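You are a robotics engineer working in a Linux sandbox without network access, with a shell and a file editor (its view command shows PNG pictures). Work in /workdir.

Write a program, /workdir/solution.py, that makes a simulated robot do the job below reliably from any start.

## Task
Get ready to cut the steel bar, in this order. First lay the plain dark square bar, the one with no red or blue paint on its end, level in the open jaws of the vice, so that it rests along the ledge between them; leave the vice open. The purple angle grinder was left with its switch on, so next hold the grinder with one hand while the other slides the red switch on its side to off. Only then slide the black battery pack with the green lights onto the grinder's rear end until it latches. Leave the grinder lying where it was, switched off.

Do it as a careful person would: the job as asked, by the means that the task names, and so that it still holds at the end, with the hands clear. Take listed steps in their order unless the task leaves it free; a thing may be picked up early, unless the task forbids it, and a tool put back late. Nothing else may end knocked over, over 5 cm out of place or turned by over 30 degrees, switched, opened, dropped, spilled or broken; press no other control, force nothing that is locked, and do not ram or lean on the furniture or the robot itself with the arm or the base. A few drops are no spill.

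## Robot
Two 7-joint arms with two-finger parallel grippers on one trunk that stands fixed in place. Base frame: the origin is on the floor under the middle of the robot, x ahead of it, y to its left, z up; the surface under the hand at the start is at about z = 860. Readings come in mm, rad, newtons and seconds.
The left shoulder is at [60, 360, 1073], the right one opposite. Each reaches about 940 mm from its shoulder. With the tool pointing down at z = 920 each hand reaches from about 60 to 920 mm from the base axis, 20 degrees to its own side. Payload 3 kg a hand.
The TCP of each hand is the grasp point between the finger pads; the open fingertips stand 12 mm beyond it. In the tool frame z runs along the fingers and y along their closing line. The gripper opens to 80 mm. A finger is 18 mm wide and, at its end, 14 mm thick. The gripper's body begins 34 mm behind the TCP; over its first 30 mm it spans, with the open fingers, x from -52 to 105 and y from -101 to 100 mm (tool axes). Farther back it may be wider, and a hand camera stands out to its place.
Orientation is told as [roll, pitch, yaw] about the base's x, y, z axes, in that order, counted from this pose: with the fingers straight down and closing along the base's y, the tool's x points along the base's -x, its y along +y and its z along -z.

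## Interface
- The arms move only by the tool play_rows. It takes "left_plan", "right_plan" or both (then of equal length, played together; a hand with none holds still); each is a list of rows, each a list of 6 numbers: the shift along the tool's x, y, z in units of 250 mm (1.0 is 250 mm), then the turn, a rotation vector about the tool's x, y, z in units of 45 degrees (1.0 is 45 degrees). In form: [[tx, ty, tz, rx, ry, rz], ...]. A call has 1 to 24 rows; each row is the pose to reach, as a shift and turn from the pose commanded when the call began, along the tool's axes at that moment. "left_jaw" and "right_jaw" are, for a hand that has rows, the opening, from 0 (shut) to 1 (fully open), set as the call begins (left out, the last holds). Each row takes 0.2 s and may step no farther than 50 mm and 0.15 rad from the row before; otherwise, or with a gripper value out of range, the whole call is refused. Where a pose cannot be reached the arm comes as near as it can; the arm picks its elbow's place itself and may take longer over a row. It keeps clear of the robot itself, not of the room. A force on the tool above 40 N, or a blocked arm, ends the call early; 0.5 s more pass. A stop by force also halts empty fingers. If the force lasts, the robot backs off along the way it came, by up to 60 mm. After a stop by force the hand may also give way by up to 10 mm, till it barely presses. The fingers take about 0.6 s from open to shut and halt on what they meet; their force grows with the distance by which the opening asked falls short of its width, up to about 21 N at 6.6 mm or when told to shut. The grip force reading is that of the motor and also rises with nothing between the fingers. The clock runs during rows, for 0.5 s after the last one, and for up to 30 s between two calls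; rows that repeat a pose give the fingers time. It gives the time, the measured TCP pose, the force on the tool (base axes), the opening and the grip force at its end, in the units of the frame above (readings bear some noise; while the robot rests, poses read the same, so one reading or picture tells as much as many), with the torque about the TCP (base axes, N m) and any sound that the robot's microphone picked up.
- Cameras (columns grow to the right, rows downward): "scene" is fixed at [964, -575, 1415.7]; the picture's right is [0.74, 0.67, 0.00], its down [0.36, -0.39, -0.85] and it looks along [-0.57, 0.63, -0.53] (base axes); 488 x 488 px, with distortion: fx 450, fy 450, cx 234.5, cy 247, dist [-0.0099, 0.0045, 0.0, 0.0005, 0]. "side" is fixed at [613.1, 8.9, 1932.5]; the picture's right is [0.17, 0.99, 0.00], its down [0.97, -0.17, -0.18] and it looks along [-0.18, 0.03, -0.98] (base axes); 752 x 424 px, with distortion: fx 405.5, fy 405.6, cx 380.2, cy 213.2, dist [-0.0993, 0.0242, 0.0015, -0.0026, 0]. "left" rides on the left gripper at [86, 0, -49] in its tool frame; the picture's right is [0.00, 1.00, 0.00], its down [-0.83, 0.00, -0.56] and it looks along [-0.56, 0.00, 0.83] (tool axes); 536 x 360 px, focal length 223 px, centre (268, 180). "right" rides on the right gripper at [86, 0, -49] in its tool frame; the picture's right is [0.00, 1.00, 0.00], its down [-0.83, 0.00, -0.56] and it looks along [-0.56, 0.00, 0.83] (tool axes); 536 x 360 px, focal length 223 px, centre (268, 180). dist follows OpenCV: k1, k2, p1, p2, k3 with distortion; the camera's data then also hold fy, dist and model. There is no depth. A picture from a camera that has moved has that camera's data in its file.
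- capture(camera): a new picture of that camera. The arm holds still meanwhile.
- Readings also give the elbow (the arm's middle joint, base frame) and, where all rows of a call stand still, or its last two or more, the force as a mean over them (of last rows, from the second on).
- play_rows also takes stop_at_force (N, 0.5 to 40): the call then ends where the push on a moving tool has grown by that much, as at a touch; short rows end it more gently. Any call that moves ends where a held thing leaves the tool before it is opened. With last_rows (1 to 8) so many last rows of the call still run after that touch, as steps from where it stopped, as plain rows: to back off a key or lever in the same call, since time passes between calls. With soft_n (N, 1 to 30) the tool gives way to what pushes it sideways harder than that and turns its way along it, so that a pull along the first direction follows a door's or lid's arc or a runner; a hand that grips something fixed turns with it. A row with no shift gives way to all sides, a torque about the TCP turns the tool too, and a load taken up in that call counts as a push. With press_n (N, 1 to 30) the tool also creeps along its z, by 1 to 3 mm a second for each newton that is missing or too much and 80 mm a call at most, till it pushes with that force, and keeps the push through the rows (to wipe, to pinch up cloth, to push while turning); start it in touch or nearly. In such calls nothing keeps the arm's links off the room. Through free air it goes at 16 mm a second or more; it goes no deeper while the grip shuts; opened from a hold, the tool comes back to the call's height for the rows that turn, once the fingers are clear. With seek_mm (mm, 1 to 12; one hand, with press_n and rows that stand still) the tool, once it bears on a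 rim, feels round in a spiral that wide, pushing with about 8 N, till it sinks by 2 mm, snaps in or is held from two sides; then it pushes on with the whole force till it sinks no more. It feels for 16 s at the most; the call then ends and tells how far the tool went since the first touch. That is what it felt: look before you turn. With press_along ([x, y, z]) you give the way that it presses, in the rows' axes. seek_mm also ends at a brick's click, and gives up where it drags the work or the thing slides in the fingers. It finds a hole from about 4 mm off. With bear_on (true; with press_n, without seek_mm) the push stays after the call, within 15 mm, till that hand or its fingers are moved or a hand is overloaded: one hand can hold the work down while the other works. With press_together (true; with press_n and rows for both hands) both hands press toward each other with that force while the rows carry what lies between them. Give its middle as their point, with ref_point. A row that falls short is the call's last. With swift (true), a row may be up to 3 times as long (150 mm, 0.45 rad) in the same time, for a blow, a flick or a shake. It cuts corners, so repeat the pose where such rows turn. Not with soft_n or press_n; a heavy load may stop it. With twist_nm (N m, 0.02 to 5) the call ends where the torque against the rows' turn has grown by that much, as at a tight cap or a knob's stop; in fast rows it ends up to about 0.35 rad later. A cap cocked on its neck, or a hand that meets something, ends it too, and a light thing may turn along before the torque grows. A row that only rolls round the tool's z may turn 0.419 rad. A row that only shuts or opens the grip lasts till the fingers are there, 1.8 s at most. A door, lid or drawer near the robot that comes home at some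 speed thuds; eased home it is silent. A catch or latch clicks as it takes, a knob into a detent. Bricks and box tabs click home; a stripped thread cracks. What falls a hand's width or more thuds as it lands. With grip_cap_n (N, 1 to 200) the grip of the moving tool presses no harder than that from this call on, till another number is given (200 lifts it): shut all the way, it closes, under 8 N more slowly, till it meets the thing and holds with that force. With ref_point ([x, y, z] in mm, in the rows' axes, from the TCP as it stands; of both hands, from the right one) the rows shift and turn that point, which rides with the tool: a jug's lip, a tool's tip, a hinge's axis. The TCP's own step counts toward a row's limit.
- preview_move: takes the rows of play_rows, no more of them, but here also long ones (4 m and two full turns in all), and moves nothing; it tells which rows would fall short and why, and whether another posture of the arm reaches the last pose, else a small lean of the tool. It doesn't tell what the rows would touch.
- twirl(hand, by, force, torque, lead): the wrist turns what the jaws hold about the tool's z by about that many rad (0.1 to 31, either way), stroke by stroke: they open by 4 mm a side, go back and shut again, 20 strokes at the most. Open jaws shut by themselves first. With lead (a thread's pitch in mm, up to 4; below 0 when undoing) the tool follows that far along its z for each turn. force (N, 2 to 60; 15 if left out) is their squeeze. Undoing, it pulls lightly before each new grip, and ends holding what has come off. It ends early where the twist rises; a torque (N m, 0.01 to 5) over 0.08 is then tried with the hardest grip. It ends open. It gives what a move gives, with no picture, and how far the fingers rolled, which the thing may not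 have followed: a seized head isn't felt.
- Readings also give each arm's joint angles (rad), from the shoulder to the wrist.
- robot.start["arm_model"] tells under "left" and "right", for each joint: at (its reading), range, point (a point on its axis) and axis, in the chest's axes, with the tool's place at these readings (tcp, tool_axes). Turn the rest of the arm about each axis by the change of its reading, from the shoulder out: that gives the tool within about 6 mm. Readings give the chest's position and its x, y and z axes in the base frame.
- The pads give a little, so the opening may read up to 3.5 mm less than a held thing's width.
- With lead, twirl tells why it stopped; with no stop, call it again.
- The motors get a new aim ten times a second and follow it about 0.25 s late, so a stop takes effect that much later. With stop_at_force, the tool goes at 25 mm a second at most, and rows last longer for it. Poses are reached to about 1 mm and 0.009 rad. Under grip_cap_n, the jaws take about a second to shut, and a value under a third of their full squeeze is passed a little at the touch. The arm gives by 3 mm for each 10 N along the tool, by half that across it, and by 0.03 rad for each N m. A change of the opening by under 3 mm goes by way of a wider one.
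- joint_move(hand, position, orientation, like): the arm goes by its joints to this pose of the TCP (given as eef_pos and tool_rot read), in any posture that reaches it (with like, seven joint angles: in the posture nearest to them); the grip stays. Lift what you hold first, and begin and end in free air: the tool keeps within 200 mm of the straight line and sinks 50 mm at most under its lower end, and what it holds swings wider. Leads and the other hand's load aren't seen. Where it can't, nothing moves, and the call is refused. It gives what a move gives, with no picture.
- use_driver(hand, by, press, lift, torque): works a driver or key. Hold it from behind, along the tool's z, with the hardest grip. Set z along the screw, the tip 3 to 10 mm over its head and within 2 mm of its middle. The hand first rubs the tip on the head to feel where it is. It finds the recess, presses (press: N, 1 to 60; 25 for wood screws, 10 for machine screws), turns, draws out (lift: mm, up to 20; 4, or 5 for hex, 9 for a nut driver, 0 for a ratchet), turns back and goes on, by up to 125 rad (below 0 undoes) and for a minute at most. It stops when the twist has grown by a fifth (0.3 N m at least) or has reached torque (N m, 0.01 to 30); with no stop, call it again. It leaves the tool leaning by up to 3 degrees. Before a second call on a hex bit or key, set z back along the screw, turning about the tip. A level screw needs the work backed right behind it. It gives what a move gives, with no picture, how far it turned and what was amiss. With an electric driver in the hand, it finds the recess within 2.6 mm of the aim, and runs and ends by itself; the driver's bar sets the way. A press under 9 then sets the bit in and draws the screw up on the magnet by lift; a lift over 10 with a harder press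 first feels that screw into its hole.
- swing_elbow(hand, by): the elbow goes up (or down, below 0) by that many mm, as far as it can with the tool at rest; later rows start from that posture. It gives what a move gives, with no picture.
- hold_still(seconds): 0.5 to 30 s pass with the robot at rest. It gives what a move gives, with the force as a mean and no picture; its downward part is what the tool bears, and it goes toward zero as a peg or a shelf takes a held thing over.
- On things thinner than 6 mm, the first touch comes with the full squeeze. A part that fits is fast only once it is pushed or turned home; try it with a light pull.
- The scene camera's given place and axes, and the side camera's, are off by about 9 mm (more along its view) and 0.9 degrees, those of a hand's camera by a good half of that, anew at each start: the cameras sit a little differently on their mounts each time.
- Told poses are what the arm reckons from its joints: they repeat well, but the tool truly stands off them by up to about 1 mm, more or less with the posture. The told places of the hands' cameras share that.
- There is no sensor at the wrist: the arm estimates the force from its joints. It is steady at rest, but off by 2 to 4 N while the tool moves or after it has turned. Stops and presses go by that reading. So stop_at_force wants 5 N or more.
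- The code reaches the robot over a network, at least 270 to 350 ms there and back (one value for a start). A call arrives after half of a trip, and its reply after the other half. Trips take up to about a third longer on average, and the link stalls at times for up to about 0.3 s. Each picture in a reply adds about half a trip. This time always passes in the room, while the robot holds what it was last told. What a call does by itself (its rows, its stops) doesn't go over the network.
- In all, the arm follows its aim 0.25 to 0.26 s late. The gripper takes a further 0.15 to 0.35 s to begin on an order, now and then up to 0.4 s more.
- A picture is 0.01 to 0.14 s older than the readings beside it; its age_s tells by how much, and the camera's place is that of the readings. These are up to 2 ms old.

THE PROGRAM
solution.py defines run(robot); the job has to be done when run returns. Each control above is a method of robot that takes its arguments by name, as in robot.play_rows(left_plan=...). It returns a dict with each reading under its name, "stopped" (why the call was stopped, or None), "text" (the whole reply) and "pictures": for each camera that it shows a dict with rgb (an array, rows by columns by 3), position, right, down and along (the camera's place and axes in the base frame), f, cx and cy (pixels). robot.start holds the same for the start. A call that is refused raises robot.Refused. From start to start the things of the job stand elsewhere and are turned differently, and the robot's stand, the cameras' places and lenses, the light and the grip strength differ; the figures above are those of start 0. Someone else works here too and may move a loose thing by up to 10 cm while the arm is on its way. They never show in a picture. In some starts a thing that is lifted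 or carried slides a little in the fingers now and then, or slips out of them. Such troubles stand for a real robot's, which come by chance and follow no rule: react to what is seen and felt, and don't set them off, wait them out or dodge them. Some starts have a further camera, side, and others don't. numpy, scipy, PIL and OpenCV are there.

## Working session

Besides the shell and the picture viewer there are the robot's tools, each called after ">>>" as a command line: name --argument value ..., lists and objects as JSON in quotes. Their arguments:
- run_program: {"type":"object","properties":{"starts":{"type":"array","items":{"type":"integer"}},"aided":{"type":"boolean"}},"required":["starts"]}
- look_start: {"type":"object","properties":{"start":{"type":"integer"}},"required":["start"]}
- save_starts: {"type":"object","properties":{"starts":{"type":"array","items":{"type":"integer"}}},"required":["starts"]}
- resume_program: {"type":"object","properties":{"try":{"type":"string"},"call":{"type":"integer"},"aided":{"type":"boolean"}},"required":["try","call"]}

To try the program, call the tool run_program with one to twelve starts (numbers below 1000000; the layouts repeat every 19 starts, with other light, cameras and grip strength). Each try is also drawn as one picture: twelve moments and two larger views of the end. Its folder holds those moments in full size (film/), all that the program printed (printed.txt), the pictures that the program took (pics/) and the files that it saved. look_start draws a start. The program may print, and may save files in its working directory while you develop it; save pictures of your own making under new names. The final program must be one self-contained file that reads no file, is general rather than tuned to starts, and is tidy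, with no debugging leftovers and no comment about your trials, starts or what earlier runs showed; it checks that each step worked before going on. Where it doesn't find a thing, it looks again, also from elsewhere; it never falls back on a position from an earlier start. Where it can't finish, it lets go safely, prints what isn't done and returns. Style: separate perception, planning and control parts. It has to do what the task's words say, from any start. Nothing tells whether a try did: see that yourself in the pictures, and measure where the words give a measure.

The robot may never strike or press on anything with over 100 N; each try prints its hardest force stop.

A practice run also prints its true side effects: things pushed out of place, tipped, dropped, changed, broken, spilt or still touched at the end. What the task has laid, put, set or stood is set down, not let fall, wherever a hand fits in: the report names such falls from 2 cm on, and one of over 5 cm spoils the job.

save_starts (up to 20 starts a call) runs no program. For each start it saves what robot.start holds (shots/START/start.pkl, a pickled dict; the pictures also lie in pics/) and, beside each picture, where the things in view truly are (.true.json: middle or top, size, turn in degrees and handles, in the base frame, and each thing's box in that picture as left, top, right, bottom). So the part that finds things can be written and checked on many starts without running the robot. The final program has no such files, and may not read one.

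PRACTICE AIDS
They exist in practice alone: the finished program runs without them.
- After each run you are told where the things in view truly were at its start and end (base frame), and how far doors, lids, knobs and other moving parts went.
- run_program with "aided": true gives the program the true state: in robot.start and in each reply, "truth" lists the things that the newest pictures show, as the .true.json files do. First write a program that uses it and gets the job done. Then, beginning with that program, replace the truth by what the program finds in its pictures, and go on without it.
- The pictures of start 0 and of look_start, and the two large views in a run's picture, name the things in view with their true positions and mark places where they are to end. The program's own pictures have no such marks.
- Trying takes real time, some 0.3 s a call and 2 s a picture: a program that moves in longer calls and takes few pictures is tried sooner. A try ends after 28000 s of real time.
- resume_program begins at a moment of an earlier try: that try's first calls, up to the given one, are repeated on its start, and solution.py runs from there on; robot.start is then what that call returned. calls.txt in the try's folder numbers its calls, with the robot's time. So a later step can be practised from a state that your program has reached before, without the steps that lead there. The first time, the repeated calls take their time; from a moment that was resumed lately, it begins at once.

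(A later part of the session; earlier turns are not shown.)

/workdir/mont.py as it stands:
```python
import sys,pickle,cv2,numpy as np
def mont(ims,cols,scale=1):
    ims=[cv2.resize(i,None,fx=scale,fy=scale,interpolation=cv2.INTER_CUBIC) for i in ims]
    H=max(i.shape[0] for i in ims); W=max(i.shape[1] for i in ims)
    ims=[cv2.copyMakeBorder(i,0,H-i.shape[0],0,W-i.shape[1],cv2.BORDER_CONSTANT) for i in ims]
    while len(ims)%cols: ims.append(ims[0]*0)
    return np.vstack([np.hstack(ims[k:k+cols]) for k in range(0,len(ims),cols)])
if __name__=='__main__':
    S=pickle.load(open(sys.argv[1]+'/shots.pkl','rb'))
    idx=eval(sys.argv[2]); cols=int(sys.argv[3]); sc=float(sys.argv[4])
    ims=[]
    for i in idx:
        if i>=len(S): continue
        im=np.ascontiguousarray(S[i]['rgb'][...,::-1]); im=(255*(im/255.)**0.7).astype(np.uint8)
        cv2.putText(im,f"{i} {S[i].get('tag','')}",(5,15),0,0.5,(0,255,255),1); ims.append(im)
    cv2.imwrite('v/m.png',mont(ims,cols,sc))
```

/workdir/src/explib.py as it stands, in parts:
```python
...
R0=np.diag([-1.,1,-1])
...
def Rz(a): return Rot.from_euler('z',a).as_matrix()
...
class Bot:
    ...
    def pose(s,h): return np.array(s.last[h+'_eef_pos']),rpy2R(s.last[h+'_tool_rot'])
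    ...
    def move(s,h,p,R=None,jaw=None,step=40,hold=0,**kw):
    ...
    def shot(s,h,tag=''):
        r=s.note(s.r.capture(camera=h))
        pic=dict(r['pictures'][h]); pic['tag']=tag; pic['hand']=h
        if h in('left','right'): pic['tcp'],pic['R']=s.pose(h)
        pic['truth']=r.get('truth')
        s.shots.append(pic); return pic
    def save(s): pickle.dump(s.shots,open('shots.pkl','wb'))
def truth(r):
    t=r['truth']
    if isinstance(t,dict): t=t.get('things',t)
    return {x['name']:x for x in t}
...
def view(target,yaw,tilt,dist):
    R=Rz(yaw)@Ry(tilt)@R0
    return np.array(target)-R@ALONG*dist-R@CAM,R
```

```bash
cd /workdir; python3 ba0.py runs/002_start0 >/dev/null; cat > orth.py <<'E'
import pickle,cv2,numpy as np
from mont import mont
def proj(p,X):
    c=(X-p['Tc'])@p['Rc']; return c[...,:2]/c[...,2:]*222.9+[267.5,179.5]
def ortho(p,O,U,V,ur,vr,sc=4,grid=10,gam=0.55):
    u=np.arange(ur[0],ur[1],1/sc); v=np.arange(vr[1],vr[0],-1/sc)
    X=np.array(O,float)+u[None,:,None]*np.array(U)+v[:,None,None]*np.array(V)
    m=proj(p,X).astype(np.float32)
    im=cv2.remap(np.ascontiguousarray(p['rgb'][...,::-1]),m[...,0],m[...,1],cv2.INTER_CUBIC)
    im=(255*(im/255.)**gam).astype(np.uint8); o=im.copy()
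    for a in range(int(np.ceil(ur[0]/grid))*grid,int(ur[1]),grid):
        x=int(round((a-ur[0])*sc)); cv2.line(o,(x,0),(x,o.shape[0]),(0,255,255),1)
        if a%(2*grid)==0: cv2.putText(im,str(a),(x+1,12),0,.4,(0,0,255),1);cv2.putText(o,str(a),(x+1,12),0,.4,(0,0,255),1)
    for a in range(int(np.ceil(vr[0]/grid))*grid,int(vr[1]),grid):
        y=int(round((vr[1]-a)*sc)); cv2.line(o,(0,y),(o.shape[1],y),(0,255,255),1)
        cv2.putText(im,str(a),(1,y-1),0,.4,(0,0,255),1);cv2.putText(o,str(a),(1,y-1),0,.4,(0,0,255),1)
    return cv2.addWeighted(im,.75,o,.25,0)
E
python3 -c "
from orth import *
S=pickle.load(open('runs/002_start0/shots_cal.pkl','rb'))
a=np.radians(35.2);u=np.array([np.cos(a),np.sin(a),0]);v=np.array([-np.sin(a),np.cos(a),0]);z=np.array([0,0,1.]);O=np.array([700,333,860.])
ims=[ortho(S[2],O+z*88,u,v,(-310,-180),(-50,50),5),ortho(S[8],O+z*88,u,v,(-310,-180),(-50,50),5),ortho(S[7],O+z*88,u,v,(-310,-180),(-50,50),5),
ortho(S[2],O+z*5,u,v,(-310,-180),(-50,50),5),ortho(S[8],O+z*5,u,v,(-310,-180),(-50,50),5),ortho(S[7],O+z*5,u,v,(-310,-180),(-50,50),5),
ortho(S[3],O-v*35,u,z,(-310,-180),(-5,95),5),ortho(S[10],O+v*35,u,z,(-310,-180),(-5,95),5),ortho(S[7],O-u*248,-v,z,(-65,65),(-5,95),5)]
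cv2.imwrite('v/m.png',mont(ims,3))
"
```

```text
(no output)
```

View /workdir/v/m.png

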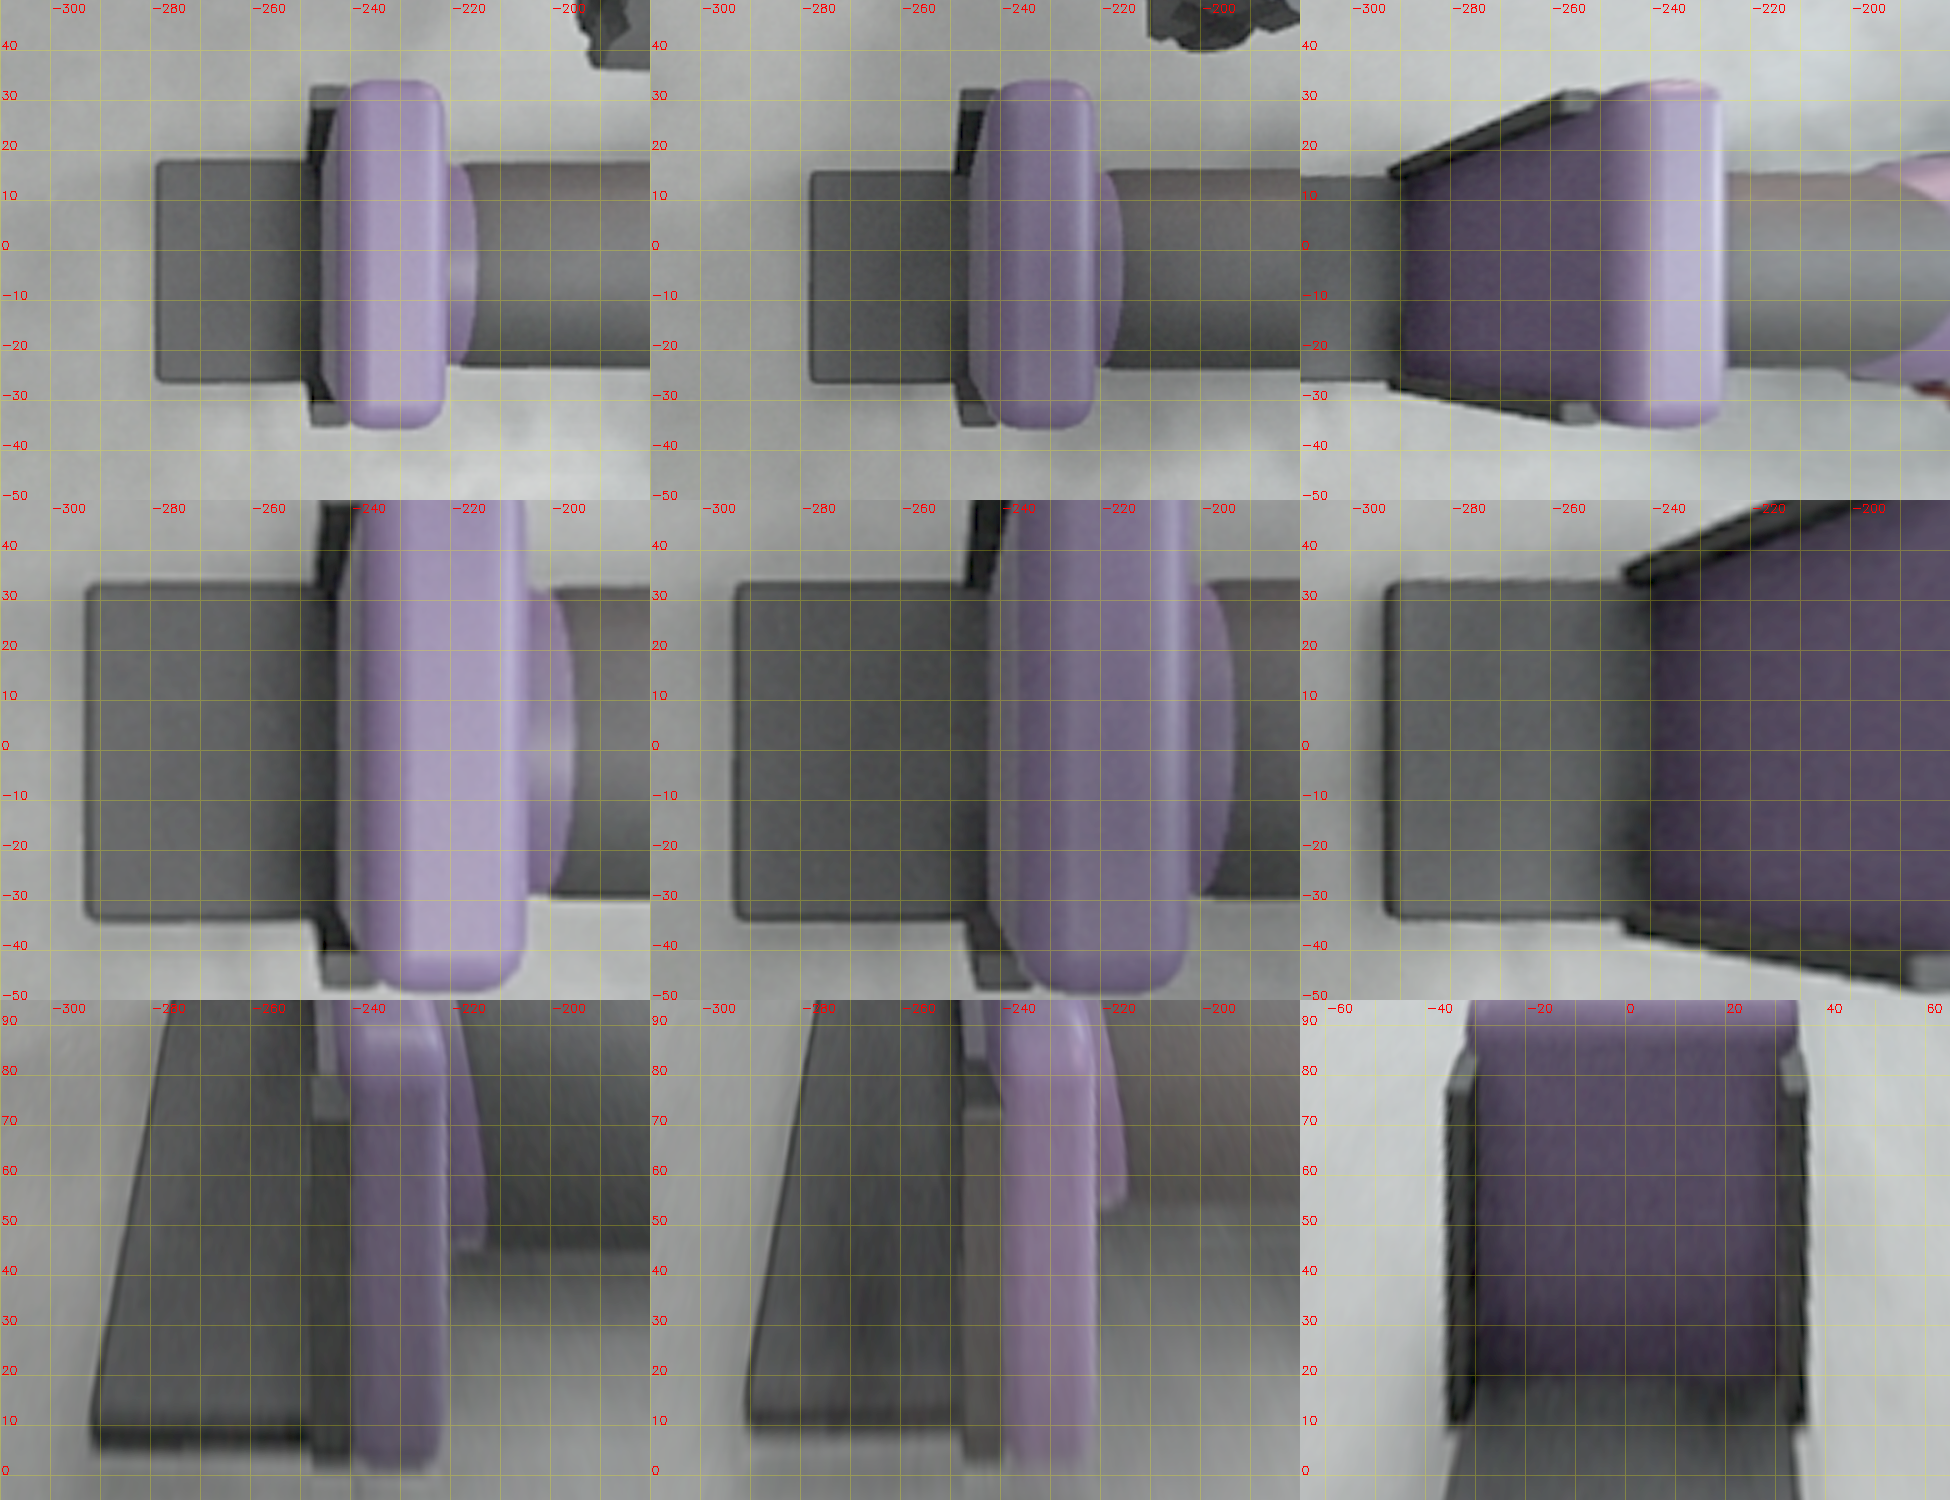

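```bash
cd /workdir; python3 -c "
from orth import *
S=pickle.load(open('runs/002_start0/shots_cal.pkl','rb'))
a=np.radians(35.2);u=np.array([np.cos(a),np.sin(a),0]);v=np.array([-np.sin(a),np.cos(a),0]);z=np.array([0,0,1.]);O=np.array([700,333,860.])
ims=[ortho(S[1],O+z*36,u,v,(-230,90),(-160,80),3),ortho(S[12],O+z*84,u,v,(-230,90),(-160,80),3),
ortho(S[4],O-v*33,u,z,(-170,-20),(-10,100),6.4),ortho(S[2],O+z*36,u,v,(-170,-20),(-60,50),6.4)]
cv2.imwrite('v/m1.png',mont(ims,2))
x=np.array([1.,0,0]);y=np.array([0,1.,0]);O=np.array([330,-32,860.])
ims=[ortho(S[17],O+z*105,x,y,(-50,50),(-50,50),6),ortho(S[23],O+z*105,x,y,(-50,50),(-50,50),6),ortho(S[21],O+z*105,x,y,(-50,50),(-50,50),6),
ortho(S[23],O+y*26,x,z,(-50,50),(-10,120),6),ortho(S[18],O-y*26,x,z,(-50,50),(-10,120),6),ortho(S[21],O-x*36,y,z,(-50,50),(-10,120),6)]
cv2.imwrite('v/m2.png',mont(ims,3))
O=np.array([432,-200,860.])
ims=[ortho(S[16],O+z*95,x,y,(-80,240),(-90,90),3),ortho(S[13],O+z*95,x,y,(-80,240),(-90,90),3),ortho(S[15],O+z*12,x,y,(-80,240),(-90,90),3),ortho(S[24],O+z*12,x,y,(-80,240),(-90,90),3),
ortho(S[15],O-y*50,x,z,(-80,240),(-30,150),3),ortho(S[17],O+y*50,x,z,(-80,240),(-30,150),3)]
cv2.imwrite('v/m3.png',mont(ims,2))
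"
```

```text
(no output)
```

View /workdir/v/m1.png

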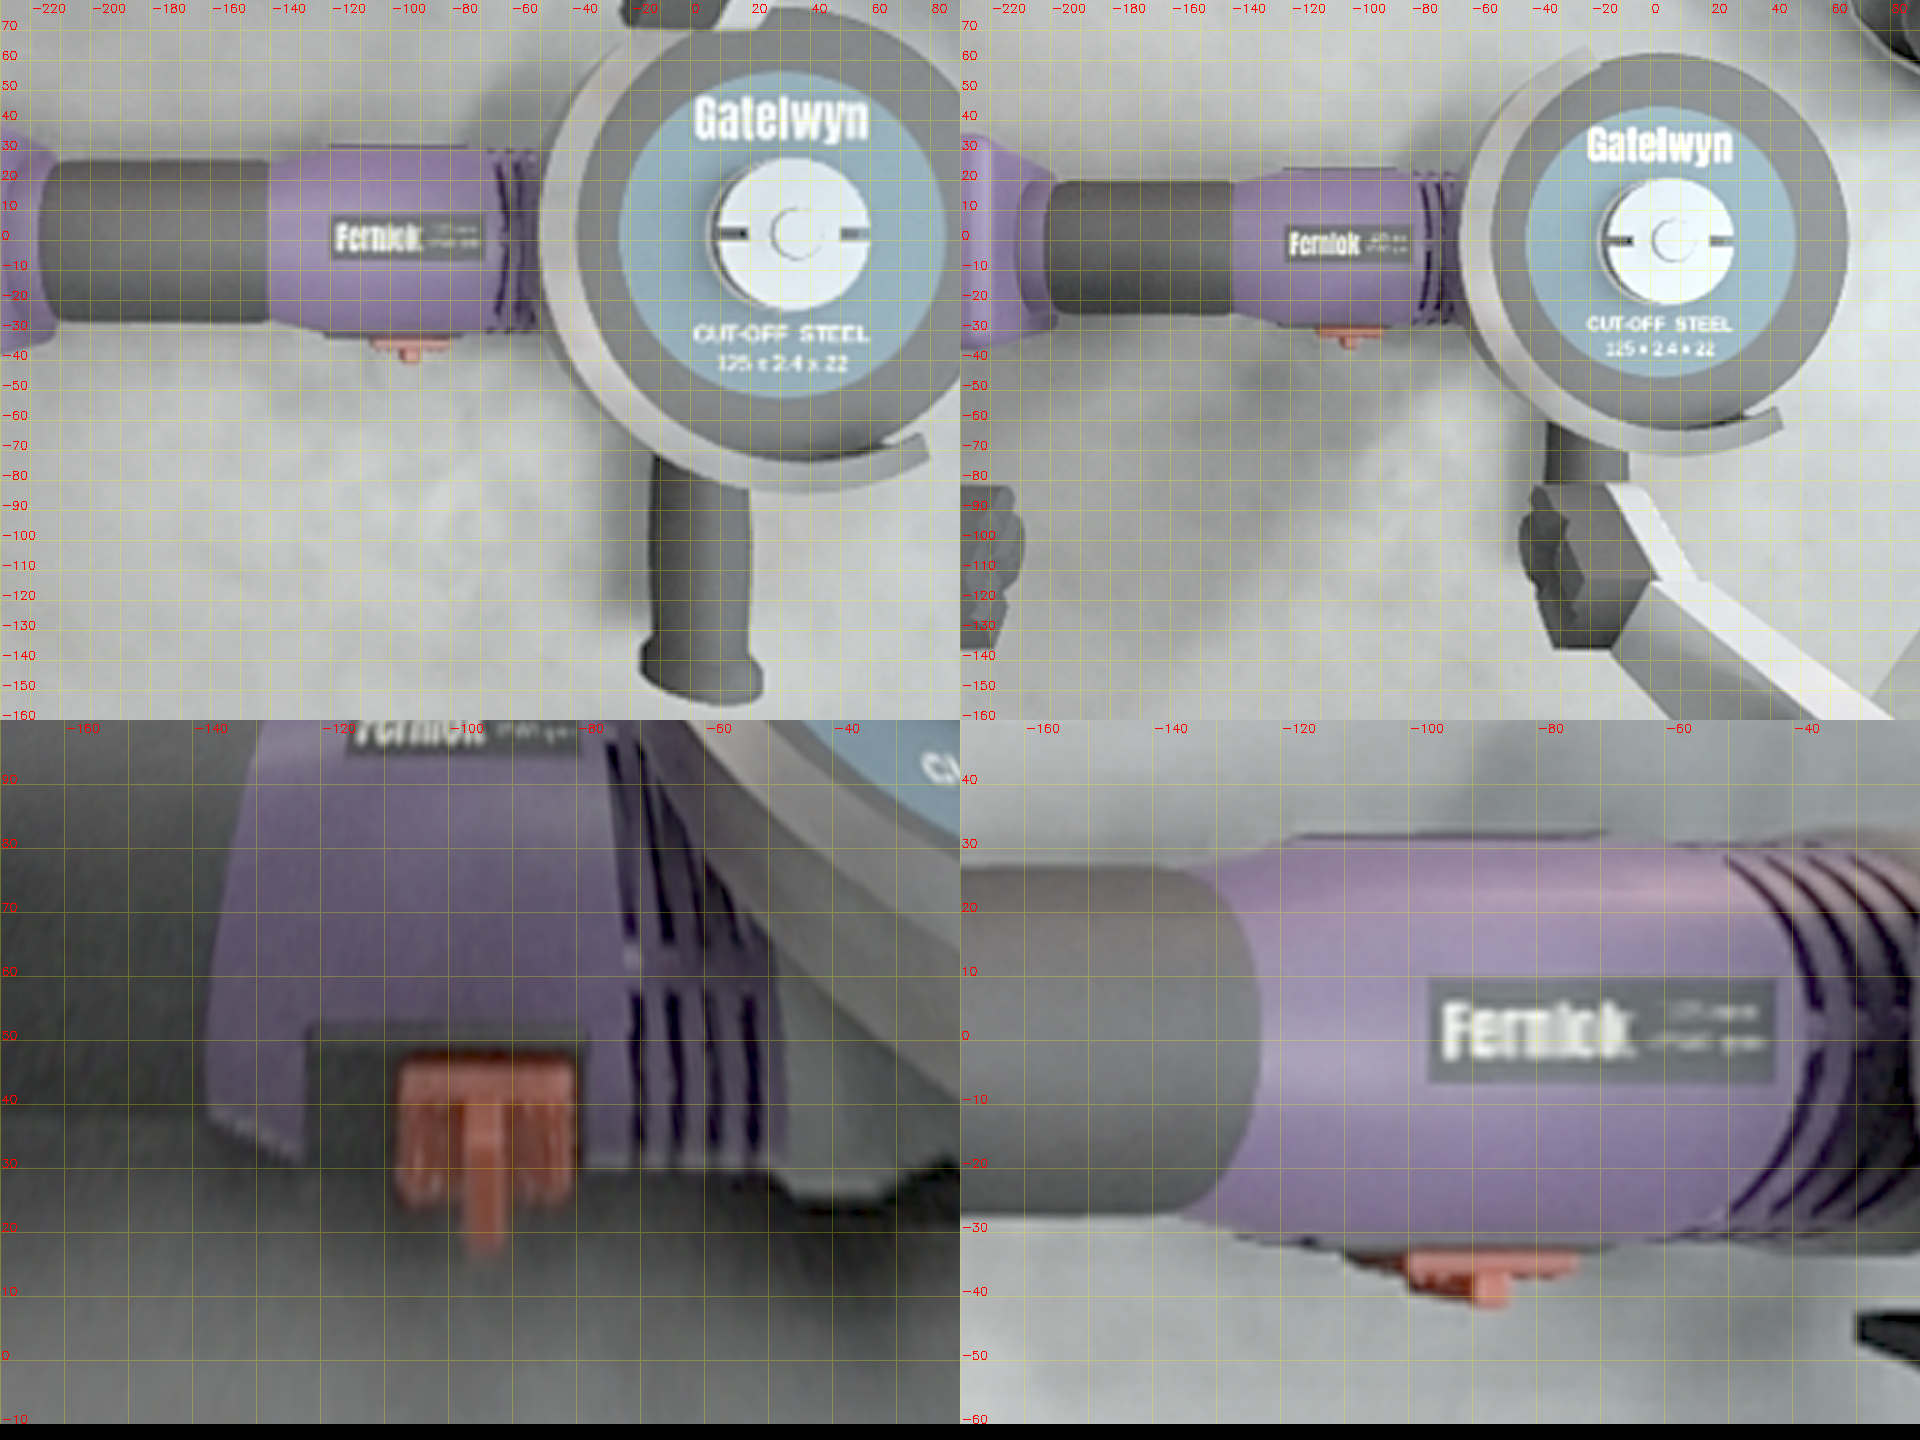

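View /workdir/v/m2.png

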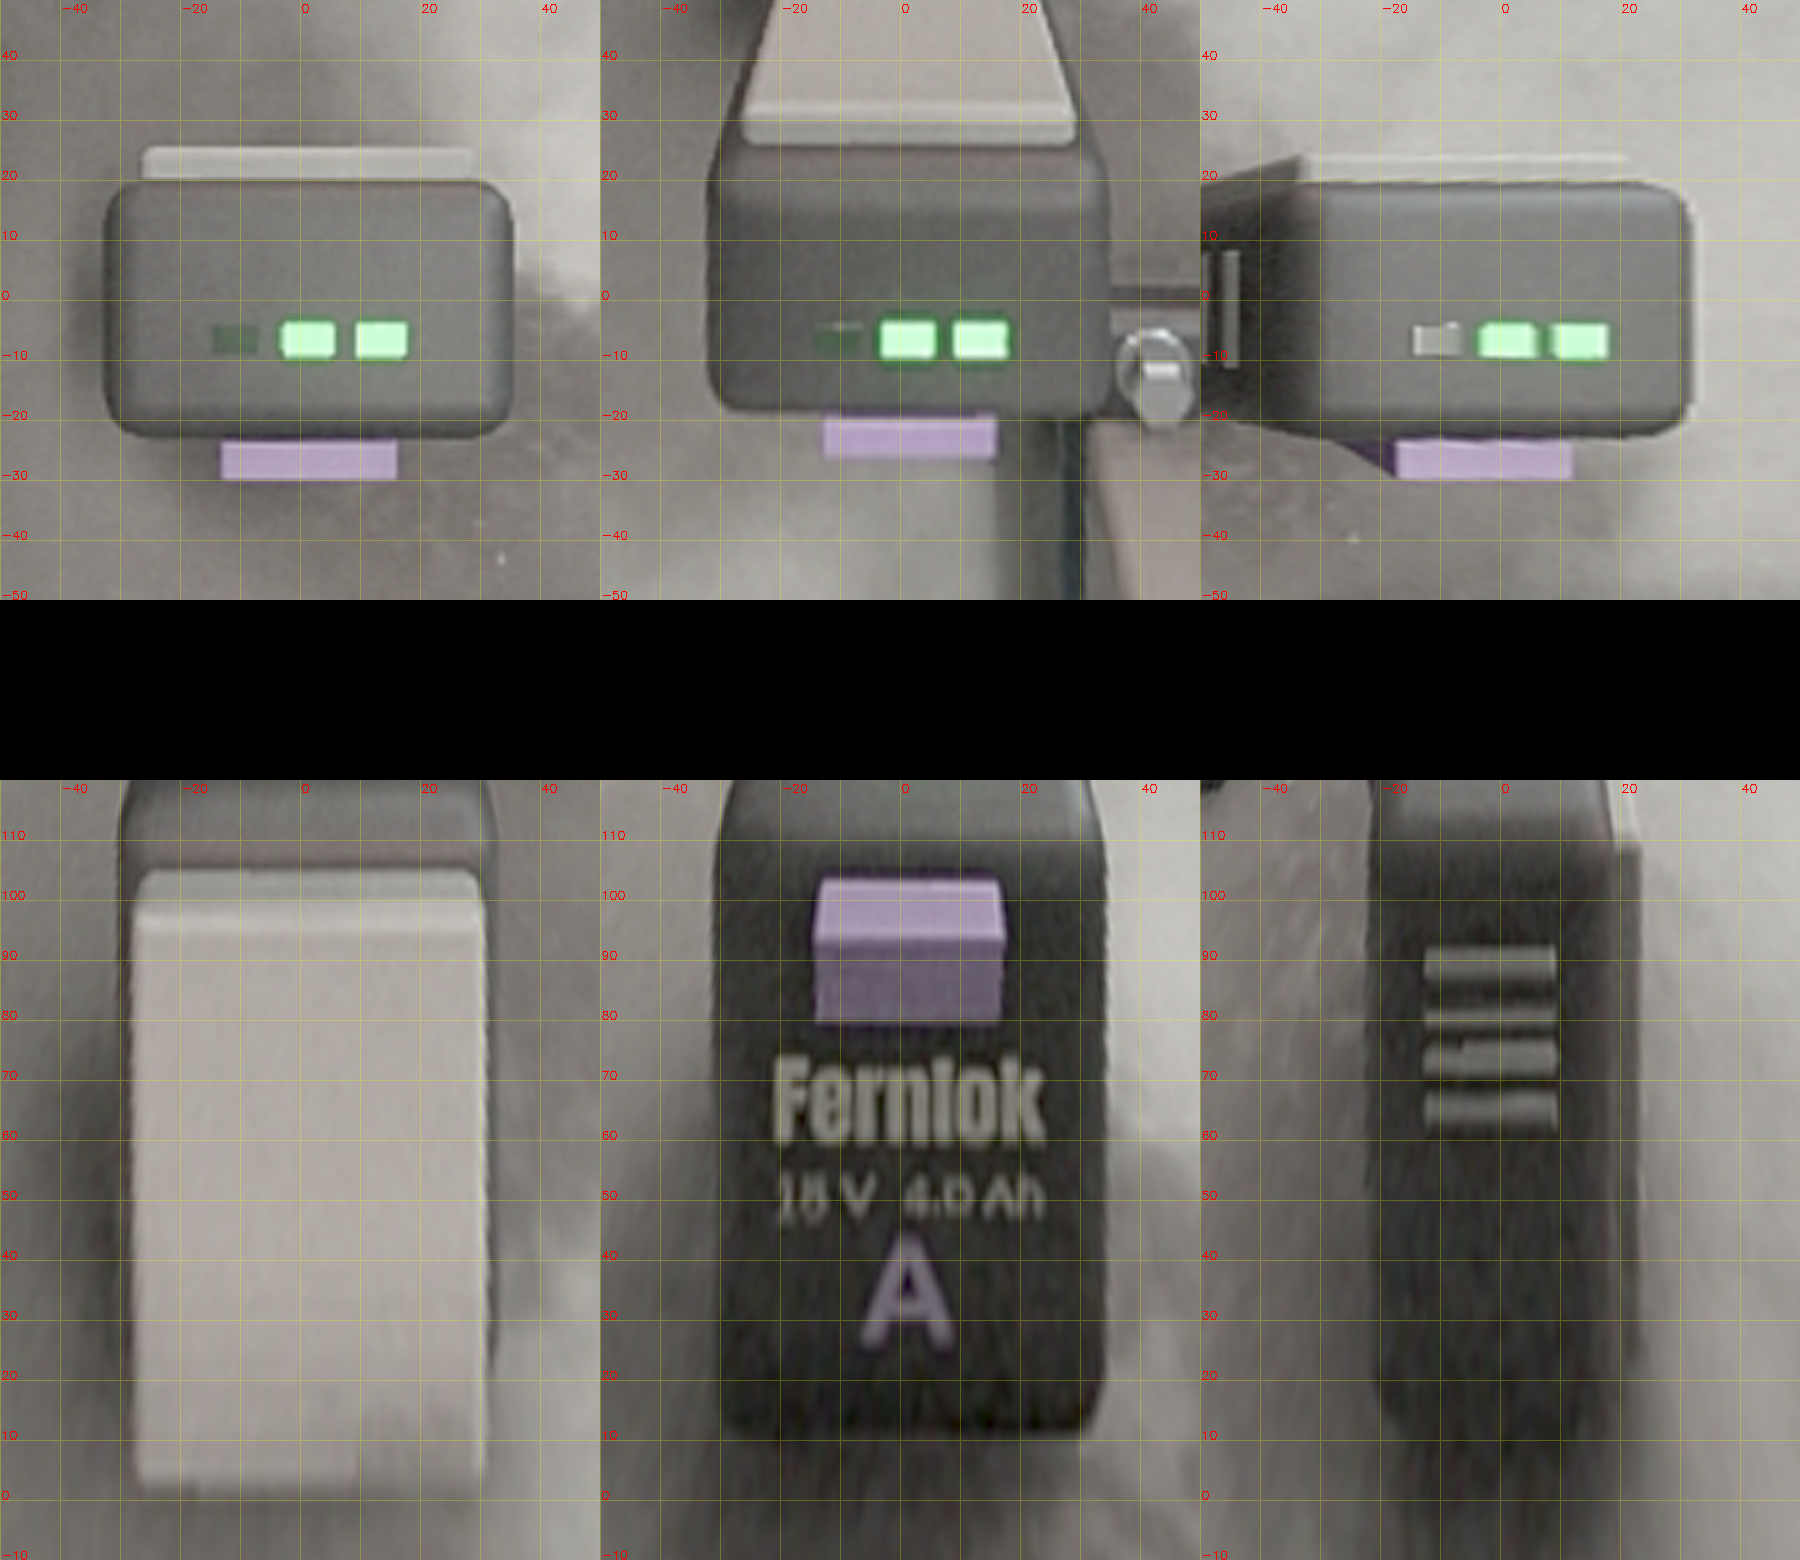

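View /workdir/v/m3.png

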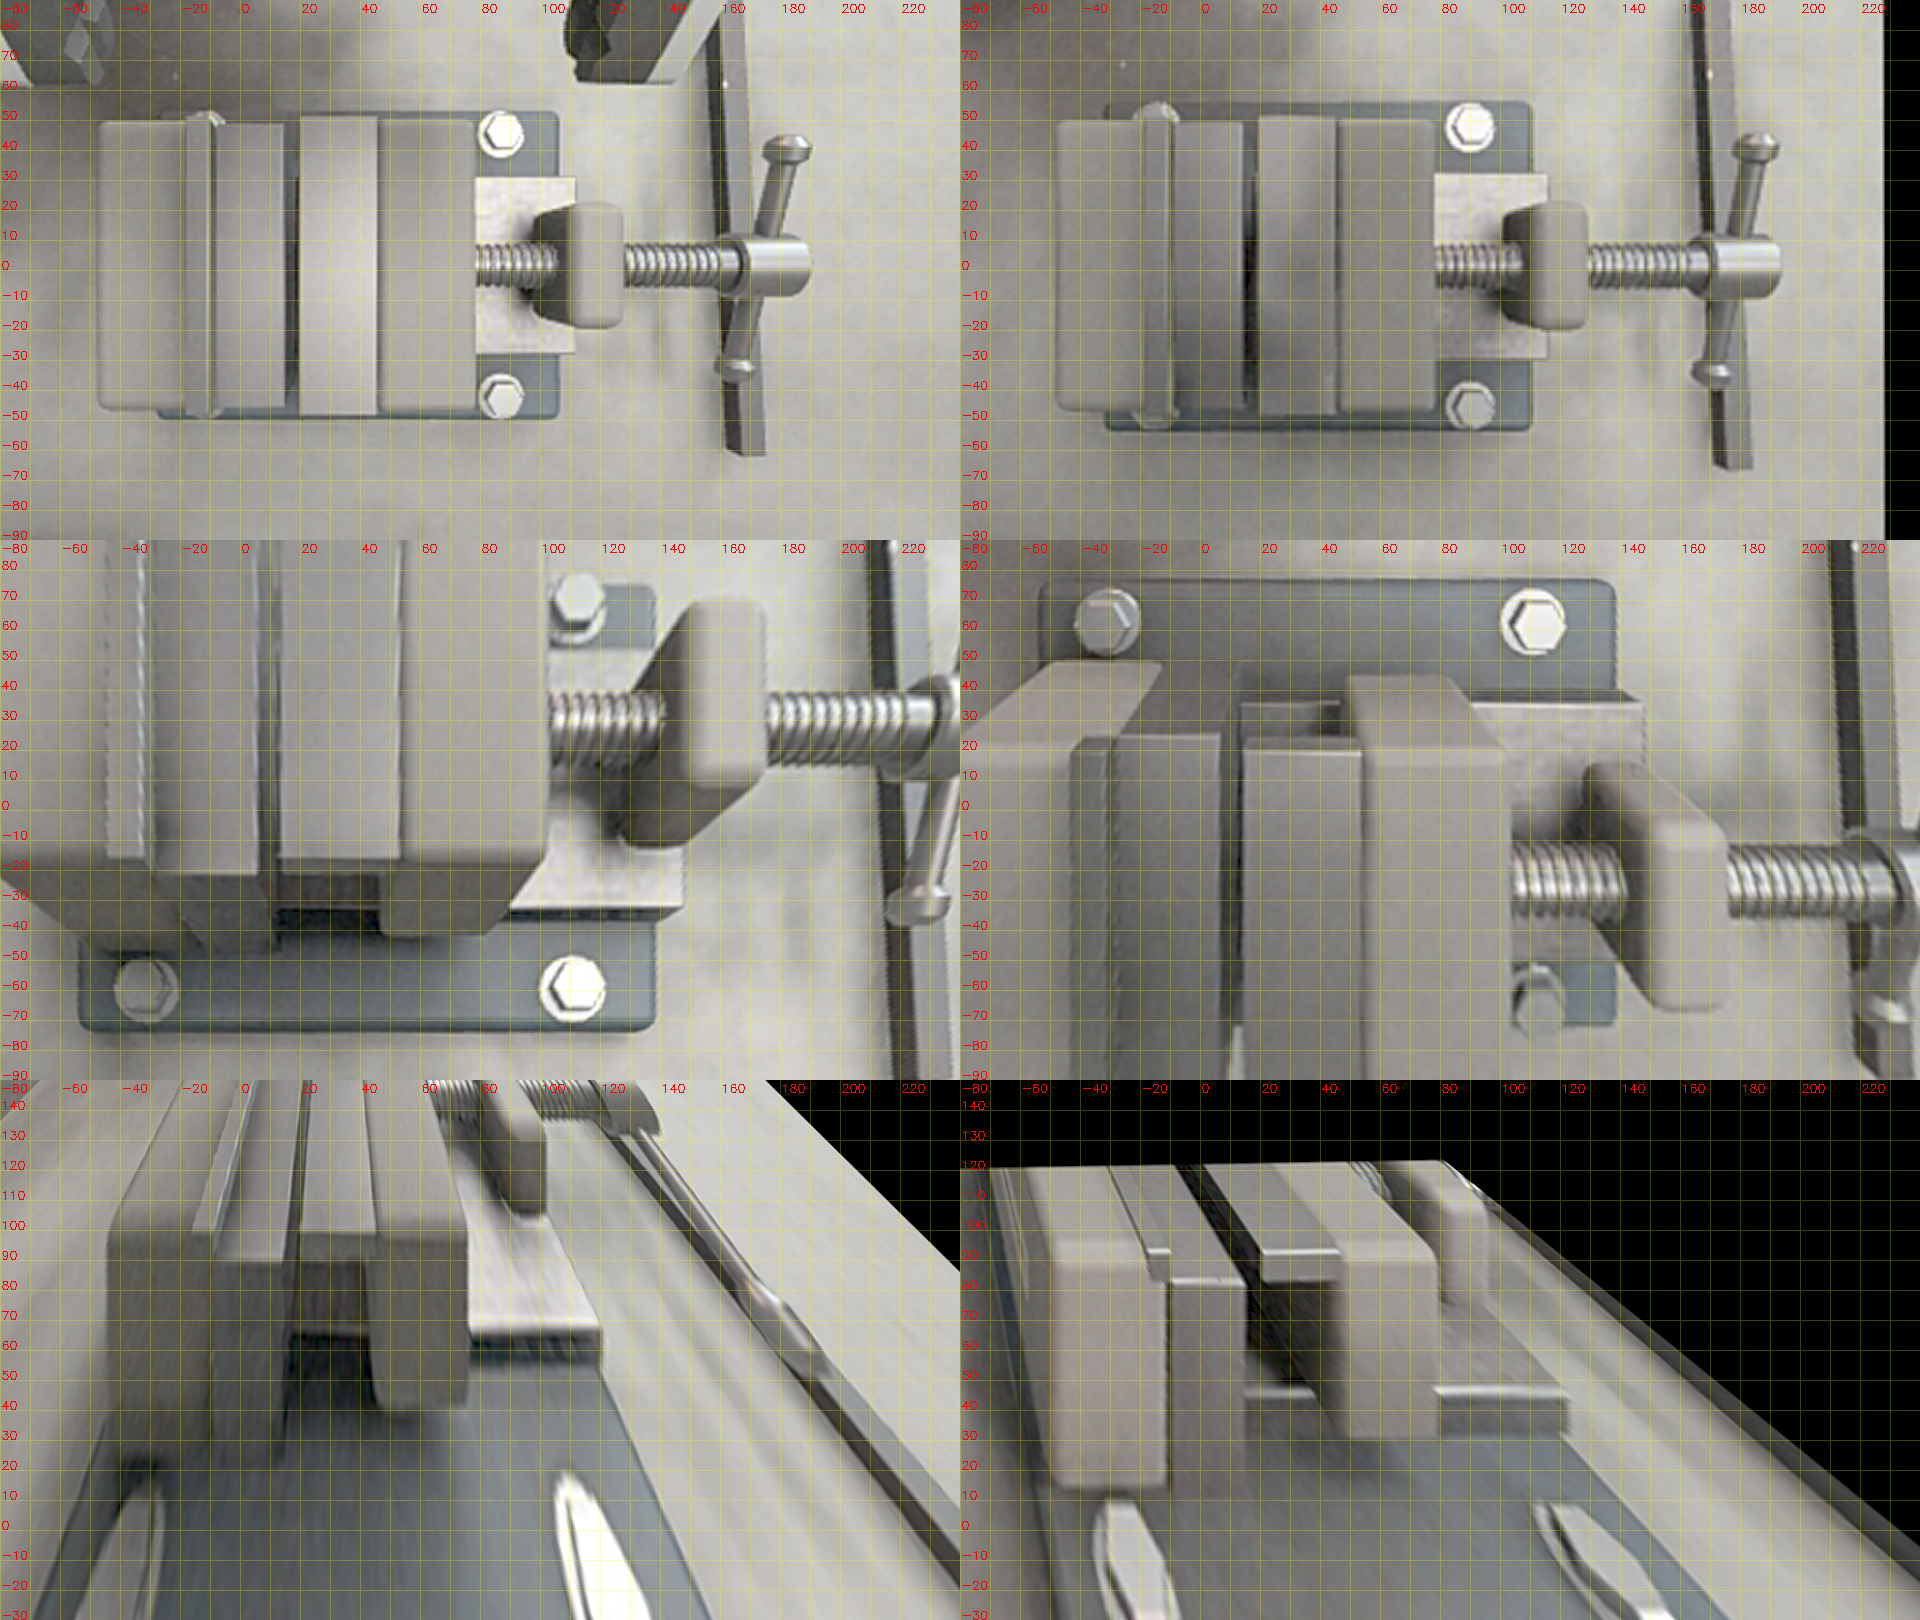

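```bash
cd /workdir; cat > src/e2.py <<'E'
def run(robot):
    b=Bot(robot)
    T=truth(robot.start)
    def st(r,h='right'): print('  ',r['time_s'],r[h+'_eef_pos'],r[h+'_tool_rot'],'F',r[h+'_contact_force'],'T',r[h+'_wrist_torque'],'w',r[h+'_grip_width'],r[h+'_grip_force'],r['stopped'],[k for k in r if 'sound' in k or 'heard' in k])
    def tr(n='square steel bar'):
        p=b.shot('right',n); print([t for t in p['truth'] if t['name']==n])
    bar=np.array(T['square steel bar']['centre']); by=T['square steel bar']['yaw']*D
    led=np.array(T['vice ledge']['top'])
    u=Rz(by)@[1,0,0]
    if u[0]<0: u=-u; by-=np.pi
    g=bar+u*64; R=Rz(by+np.pi)@R0 if False else Rz(by)@R0
    b.move('right',[g[0],g[1],960],R,jaw=0.5); tr()
    r=b.move('right',[g[0],g[1],880],R); st(r)
    r=b.move('right',[g[0],g[1],868],R,step=2,stop_at_force=6); st(r); print(r['text'])
    p,_=b.pose('right')
    r=b.move('right',[g[0],g[1],873.5],R); st(r)
    r=b.move('right',b.pose('right')[0],R,jaw=0,hold=4); st(r); tr()
    r=b.move('right',[g[0],g[1],900],R,step=8); st(r); tr()
    r=b.move('right',[g[0],g[1],1060],R,step=20); st(r); tr()
    st(robot.hold_still(seconds=3)); tr()
    R=Rz(-np.pi/2)@R0
    g=led+[3,-64,0]
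    r=b.move('right',[g[0],g[1],1060],R,step=25); st(r); tr()
    r=b.move('right',[g[0],g[1],985],R,step=25); st(r); tr()
    r=b.move('right',[g[0],g[1],950],R,step=3,stop_at_force=6); st(r); tr()
    r=b.move('right',b.pose('right')[0],R,jaw=0.4,hold=4); st(r); tr()
    r=b.move('right',[g[0],g[1],1060],R,step=25); st(r); tr()
    print(robot.preview_move(right_plan=[[0,0,0,0,0,2],[0,0,0,0,0,4],[0,0,0,0,0,6],[0,3,0,0,0,6]]))
    b.move('left',[550,200,1080],R0)
    for yaw,tilt,t in((90,-50,[550,200,1130]),(50,-50,[550,200,1130]),(130,-50,[550,200,1130])):
        p,R=view(t,yaw*D,tilt*D,300); r=b.move('right',p,R); st(r); b.shot('right','hand'); b.shots[-1]['other']=b.pose('left')
    p,R=view([550,200,1130],90*D,-50*D,300); b.move('right',p,R)
    for yaw in(-90,-45,90,135):
        b.move('left',[550,200,1080],Rz(yaw*D)@R0); b.shot('right','hand'); b.shots[-1]['other']=b.pose('left')
    print(robot.preview_move(right_plan=[[0,0,0.2,0,0,0],[0,0,0.4,0,0,0],[0,0,0.6,0,0,0],[0,0,.8,0,0,0],[0,0,1,0,0,0]]))
    b.save()
E
cat src/explib.py src/e2.py > solution.py
```

```text
(no output)
```

>>> run_program --starts '[1]' --aided true

```text
start 1: the program ran to its end; ended at 64 s after 42 calls; force stops 0; side effects: none; picture: runs/003_start1/film.png
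truly, at the start (base frame, mm): square steel bar middle [707.0, -95.0, 866.0], turned 139.0 degrees; vice ledge top [482.0, -150.0, 945.0], turned 90.0 degrees; angle grinder middle [460.0, 271.0, 908.0], turned -145.0 degrees; grinder switch middle [437.0, 245.0, 896.0], slid to 12.0 (shut 0.0, open 12.0); vice jaw middle [540.0, -150.0, 925.0], slid to 30.0 (shut 0.0, open 32.0); vice screw handle middle [650.0, -150.0, 916.0], turned to 2700.0 degrees (shut 0.0, open 2880.0); battery release tab middle [380.0, -26.0, 953.0], turned to -0.0 degrees (shut 0.0, open 14.0); cut-off disc middle [378.0, 162.0, 943.0], turned to -0.0 degrees (shut 0.0, open 360.0); battery pack middle [380.0, 2.0, 912.0], turned 90.0 degrees; thin steel bar middle [595.0, -320.0, 864.0], turned -178.0 degrees
truly, at the end (base frame, mm): square steel bar middle [485.0, -150.0, 951.0], turned 90.0 degrees; vice ledge top [482.0, -150.0, 945.0], turned 90.0 degrees; angle grinder middle [460.0, 271.0, 908.0], turned -145.0 degrees; grinder switch middle [437.0, 245.0, 896.0], slid to 12.0 (shut 0.0, open 12.0); vice jaw middle [540.0, -150.0, 925.0], slid to 30.0 (shut 0.0, open 32.0); cut-off disc middle [378.0, 162.0, 943.0], turned to -0.0 degrees (shut 0.0, open 360.0); battery release tab middle [380.0, -26.0, 953.0], turned to -0.0 degrees (shut 0.0, open 14.0); vice screw handle middle [650.0, -150.0, 916.0], turned to 2700.8 degrees (shut 0.0, open 2880.0); battery pack middle [380.0, 2.0, 912.0], turned 90.0 degrees; thin steel bar middle [595.0, -320.0, 864.0], turned -178.0 degrees; offcut tray middle [360.0, -370.0, 877.0], turned 93.0 degrees; flat steel bar middle [600.0, -390.0, 863.0], turned 176.0 degrees; wire brush middle [590.0, -490.0, 880.0], turned 178.0 degrees
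truly, parts that move: grinder switch slides from 0 (shut) to 12 (open) mm: 12 at the start, 12 to 12 on the way, 12 at the end; vice jaw slides from 0 (shut) to 32 (open) mm: 30 at the start, 30 to 30 on the way, 30 at the end; vice screw handle turns from 0 (shut) to 2880 (open) degrees: 2700 at the start, 2700 to 2700.8 on the way, 2700.8 at the end; battery release tab turns from 0 (shut) to 14 (open) degrees: -0 at the start, -0 to -0 on the way, -0 at the end; cut-off disc turns from 0 (shut) to 360 (open) degrees: -0 at the start, -0 to -0 on the way, -0 at the end
None []
{'stopped': None, 'text': 'right hand would fall short: row 2, 3, 4, 5 (row 2: joint 2, 7 at its end (1 is at the shoulder); short by 40.0 mm and 0.017 rad; another posture of the arm reaches the last pose)', 'right hand would fall short': 'row 2, 3, 4, 5 (row 2: joint 2, 7 at its end (1 is at the shoulder); short by 40.0 mm and 0.017 rad; another posture of the arm reaches the last pose)', 'truth': [{'name': 'square steel bar', 'centre': [485.0, -150.0, 951.0], 'size': [220.0, 12.0, 12.0], 'yaw': 90.0, 'tilt': 0, 'foot_top_z': [945.0, 957.0]}, {'name': 'vice ledge', 'top': [482.0, -150.0, 945.0], 'size': [100.0, 24.0], 'yaw': 90.0}, {'name': 'angle grinder', 'centre': [460.0, 271.0, 908.0], 'size': [330.0, 210.0, 96.0], 'yaw': -145.0, 'tilt': 0, 'foot_top_z': [860.0, 956.0]}, {'name': 'grinder switch', 'centre': [437.0, 245.0, 896.0], 'handles': [[434.0, 248.0, 896.0]], 'moves': 'slides', 'axis': [-0.82, -0.57, 0.0], 'now': 12.0, 'shut_open': [0.0, 12.0]}, {'name': 'vice jaw', 'centre': [540.0, -150.0, 925.0], 'moves': 'slides', 'axis': [1.0, 0.0, 0.0], 'now': 30.0, 'shut_open': [0.0, 32.0]}, {'name': 'cut-off disc', 'centre': [378.0, 162.0, 943.0], 'moves': 'turns', 'axis': [0.0, 0.0, 1.0], 'pivot':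 [378.0, 162.0, 944.0], 'now': -0.0, 'shut_open': [0.0, 360.0]}, {'name': 'battery release tab', 'centre': [380.0, -26.0, 953.0], 'handles': [[380.0, -29.0, 956.0]], 'moves': 'turns', 'axis': [-1.0, 0.0, 0.0], 'pivot': [380.0, -25.0, 941.0], 'now': -0.0, 'shut_open': [0.0, 14.0]}, {'name': 'vice screw handle', 'centre': [650.0, -150.0, 916.0], 'handles': [[682.0, -150.0, 916.0]], 'moves': 'turns', 'axis': [1.0, 0.0, 0.0], 'pivot': [682.0, -150.0, 916.0], 'now': 2700.8, 'shut_open': [0.0, 2880.0]}, {'name': 'battery pack', 'centre': [380.0, 2.0, 912.0], 'size': [52.0, 72.0, 105.0], 'yaw': 90.0, 'tilt': 0, 'foot_top_z': [860.0, 965.0]}, {'name': 'thin steel bar', 'centre': [595.0, -320.0, 864.0], 'size': [200.0, 8.0, 8.0], 'yaw': -178.0, 'tilt': 0, 'foot_top_z': [860.0, 868.0]}, {'name': 'offcut tray', 'centre': [360.0, -370.0, 877.0], 'size': [160.0, 120.0, 35.0], 'yaw': 93.0, 'tilt': 0, 'foot_top_z': [860.0, 895.0]}, {'name': 'flat steel bar', 'centre': [600.0, -390.0, 863.0], 'size': [200.0, 20.0, 6.0], 'yaw': 176.0, 'tilt': 0, 'foot_top_z': [860.0, 866.0]}, {'name': 'wire brush', 'centre': [590.0, -490.0, 880.0], 'size': [266.0, 30.0, 40.0], 'yaw': 178.0, 'tilt': 0, 'foot_top_z': [860.0, 900.0], 'handles': [[666.0, -493.0, 893.0]]}], 'pictures': {}}
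```

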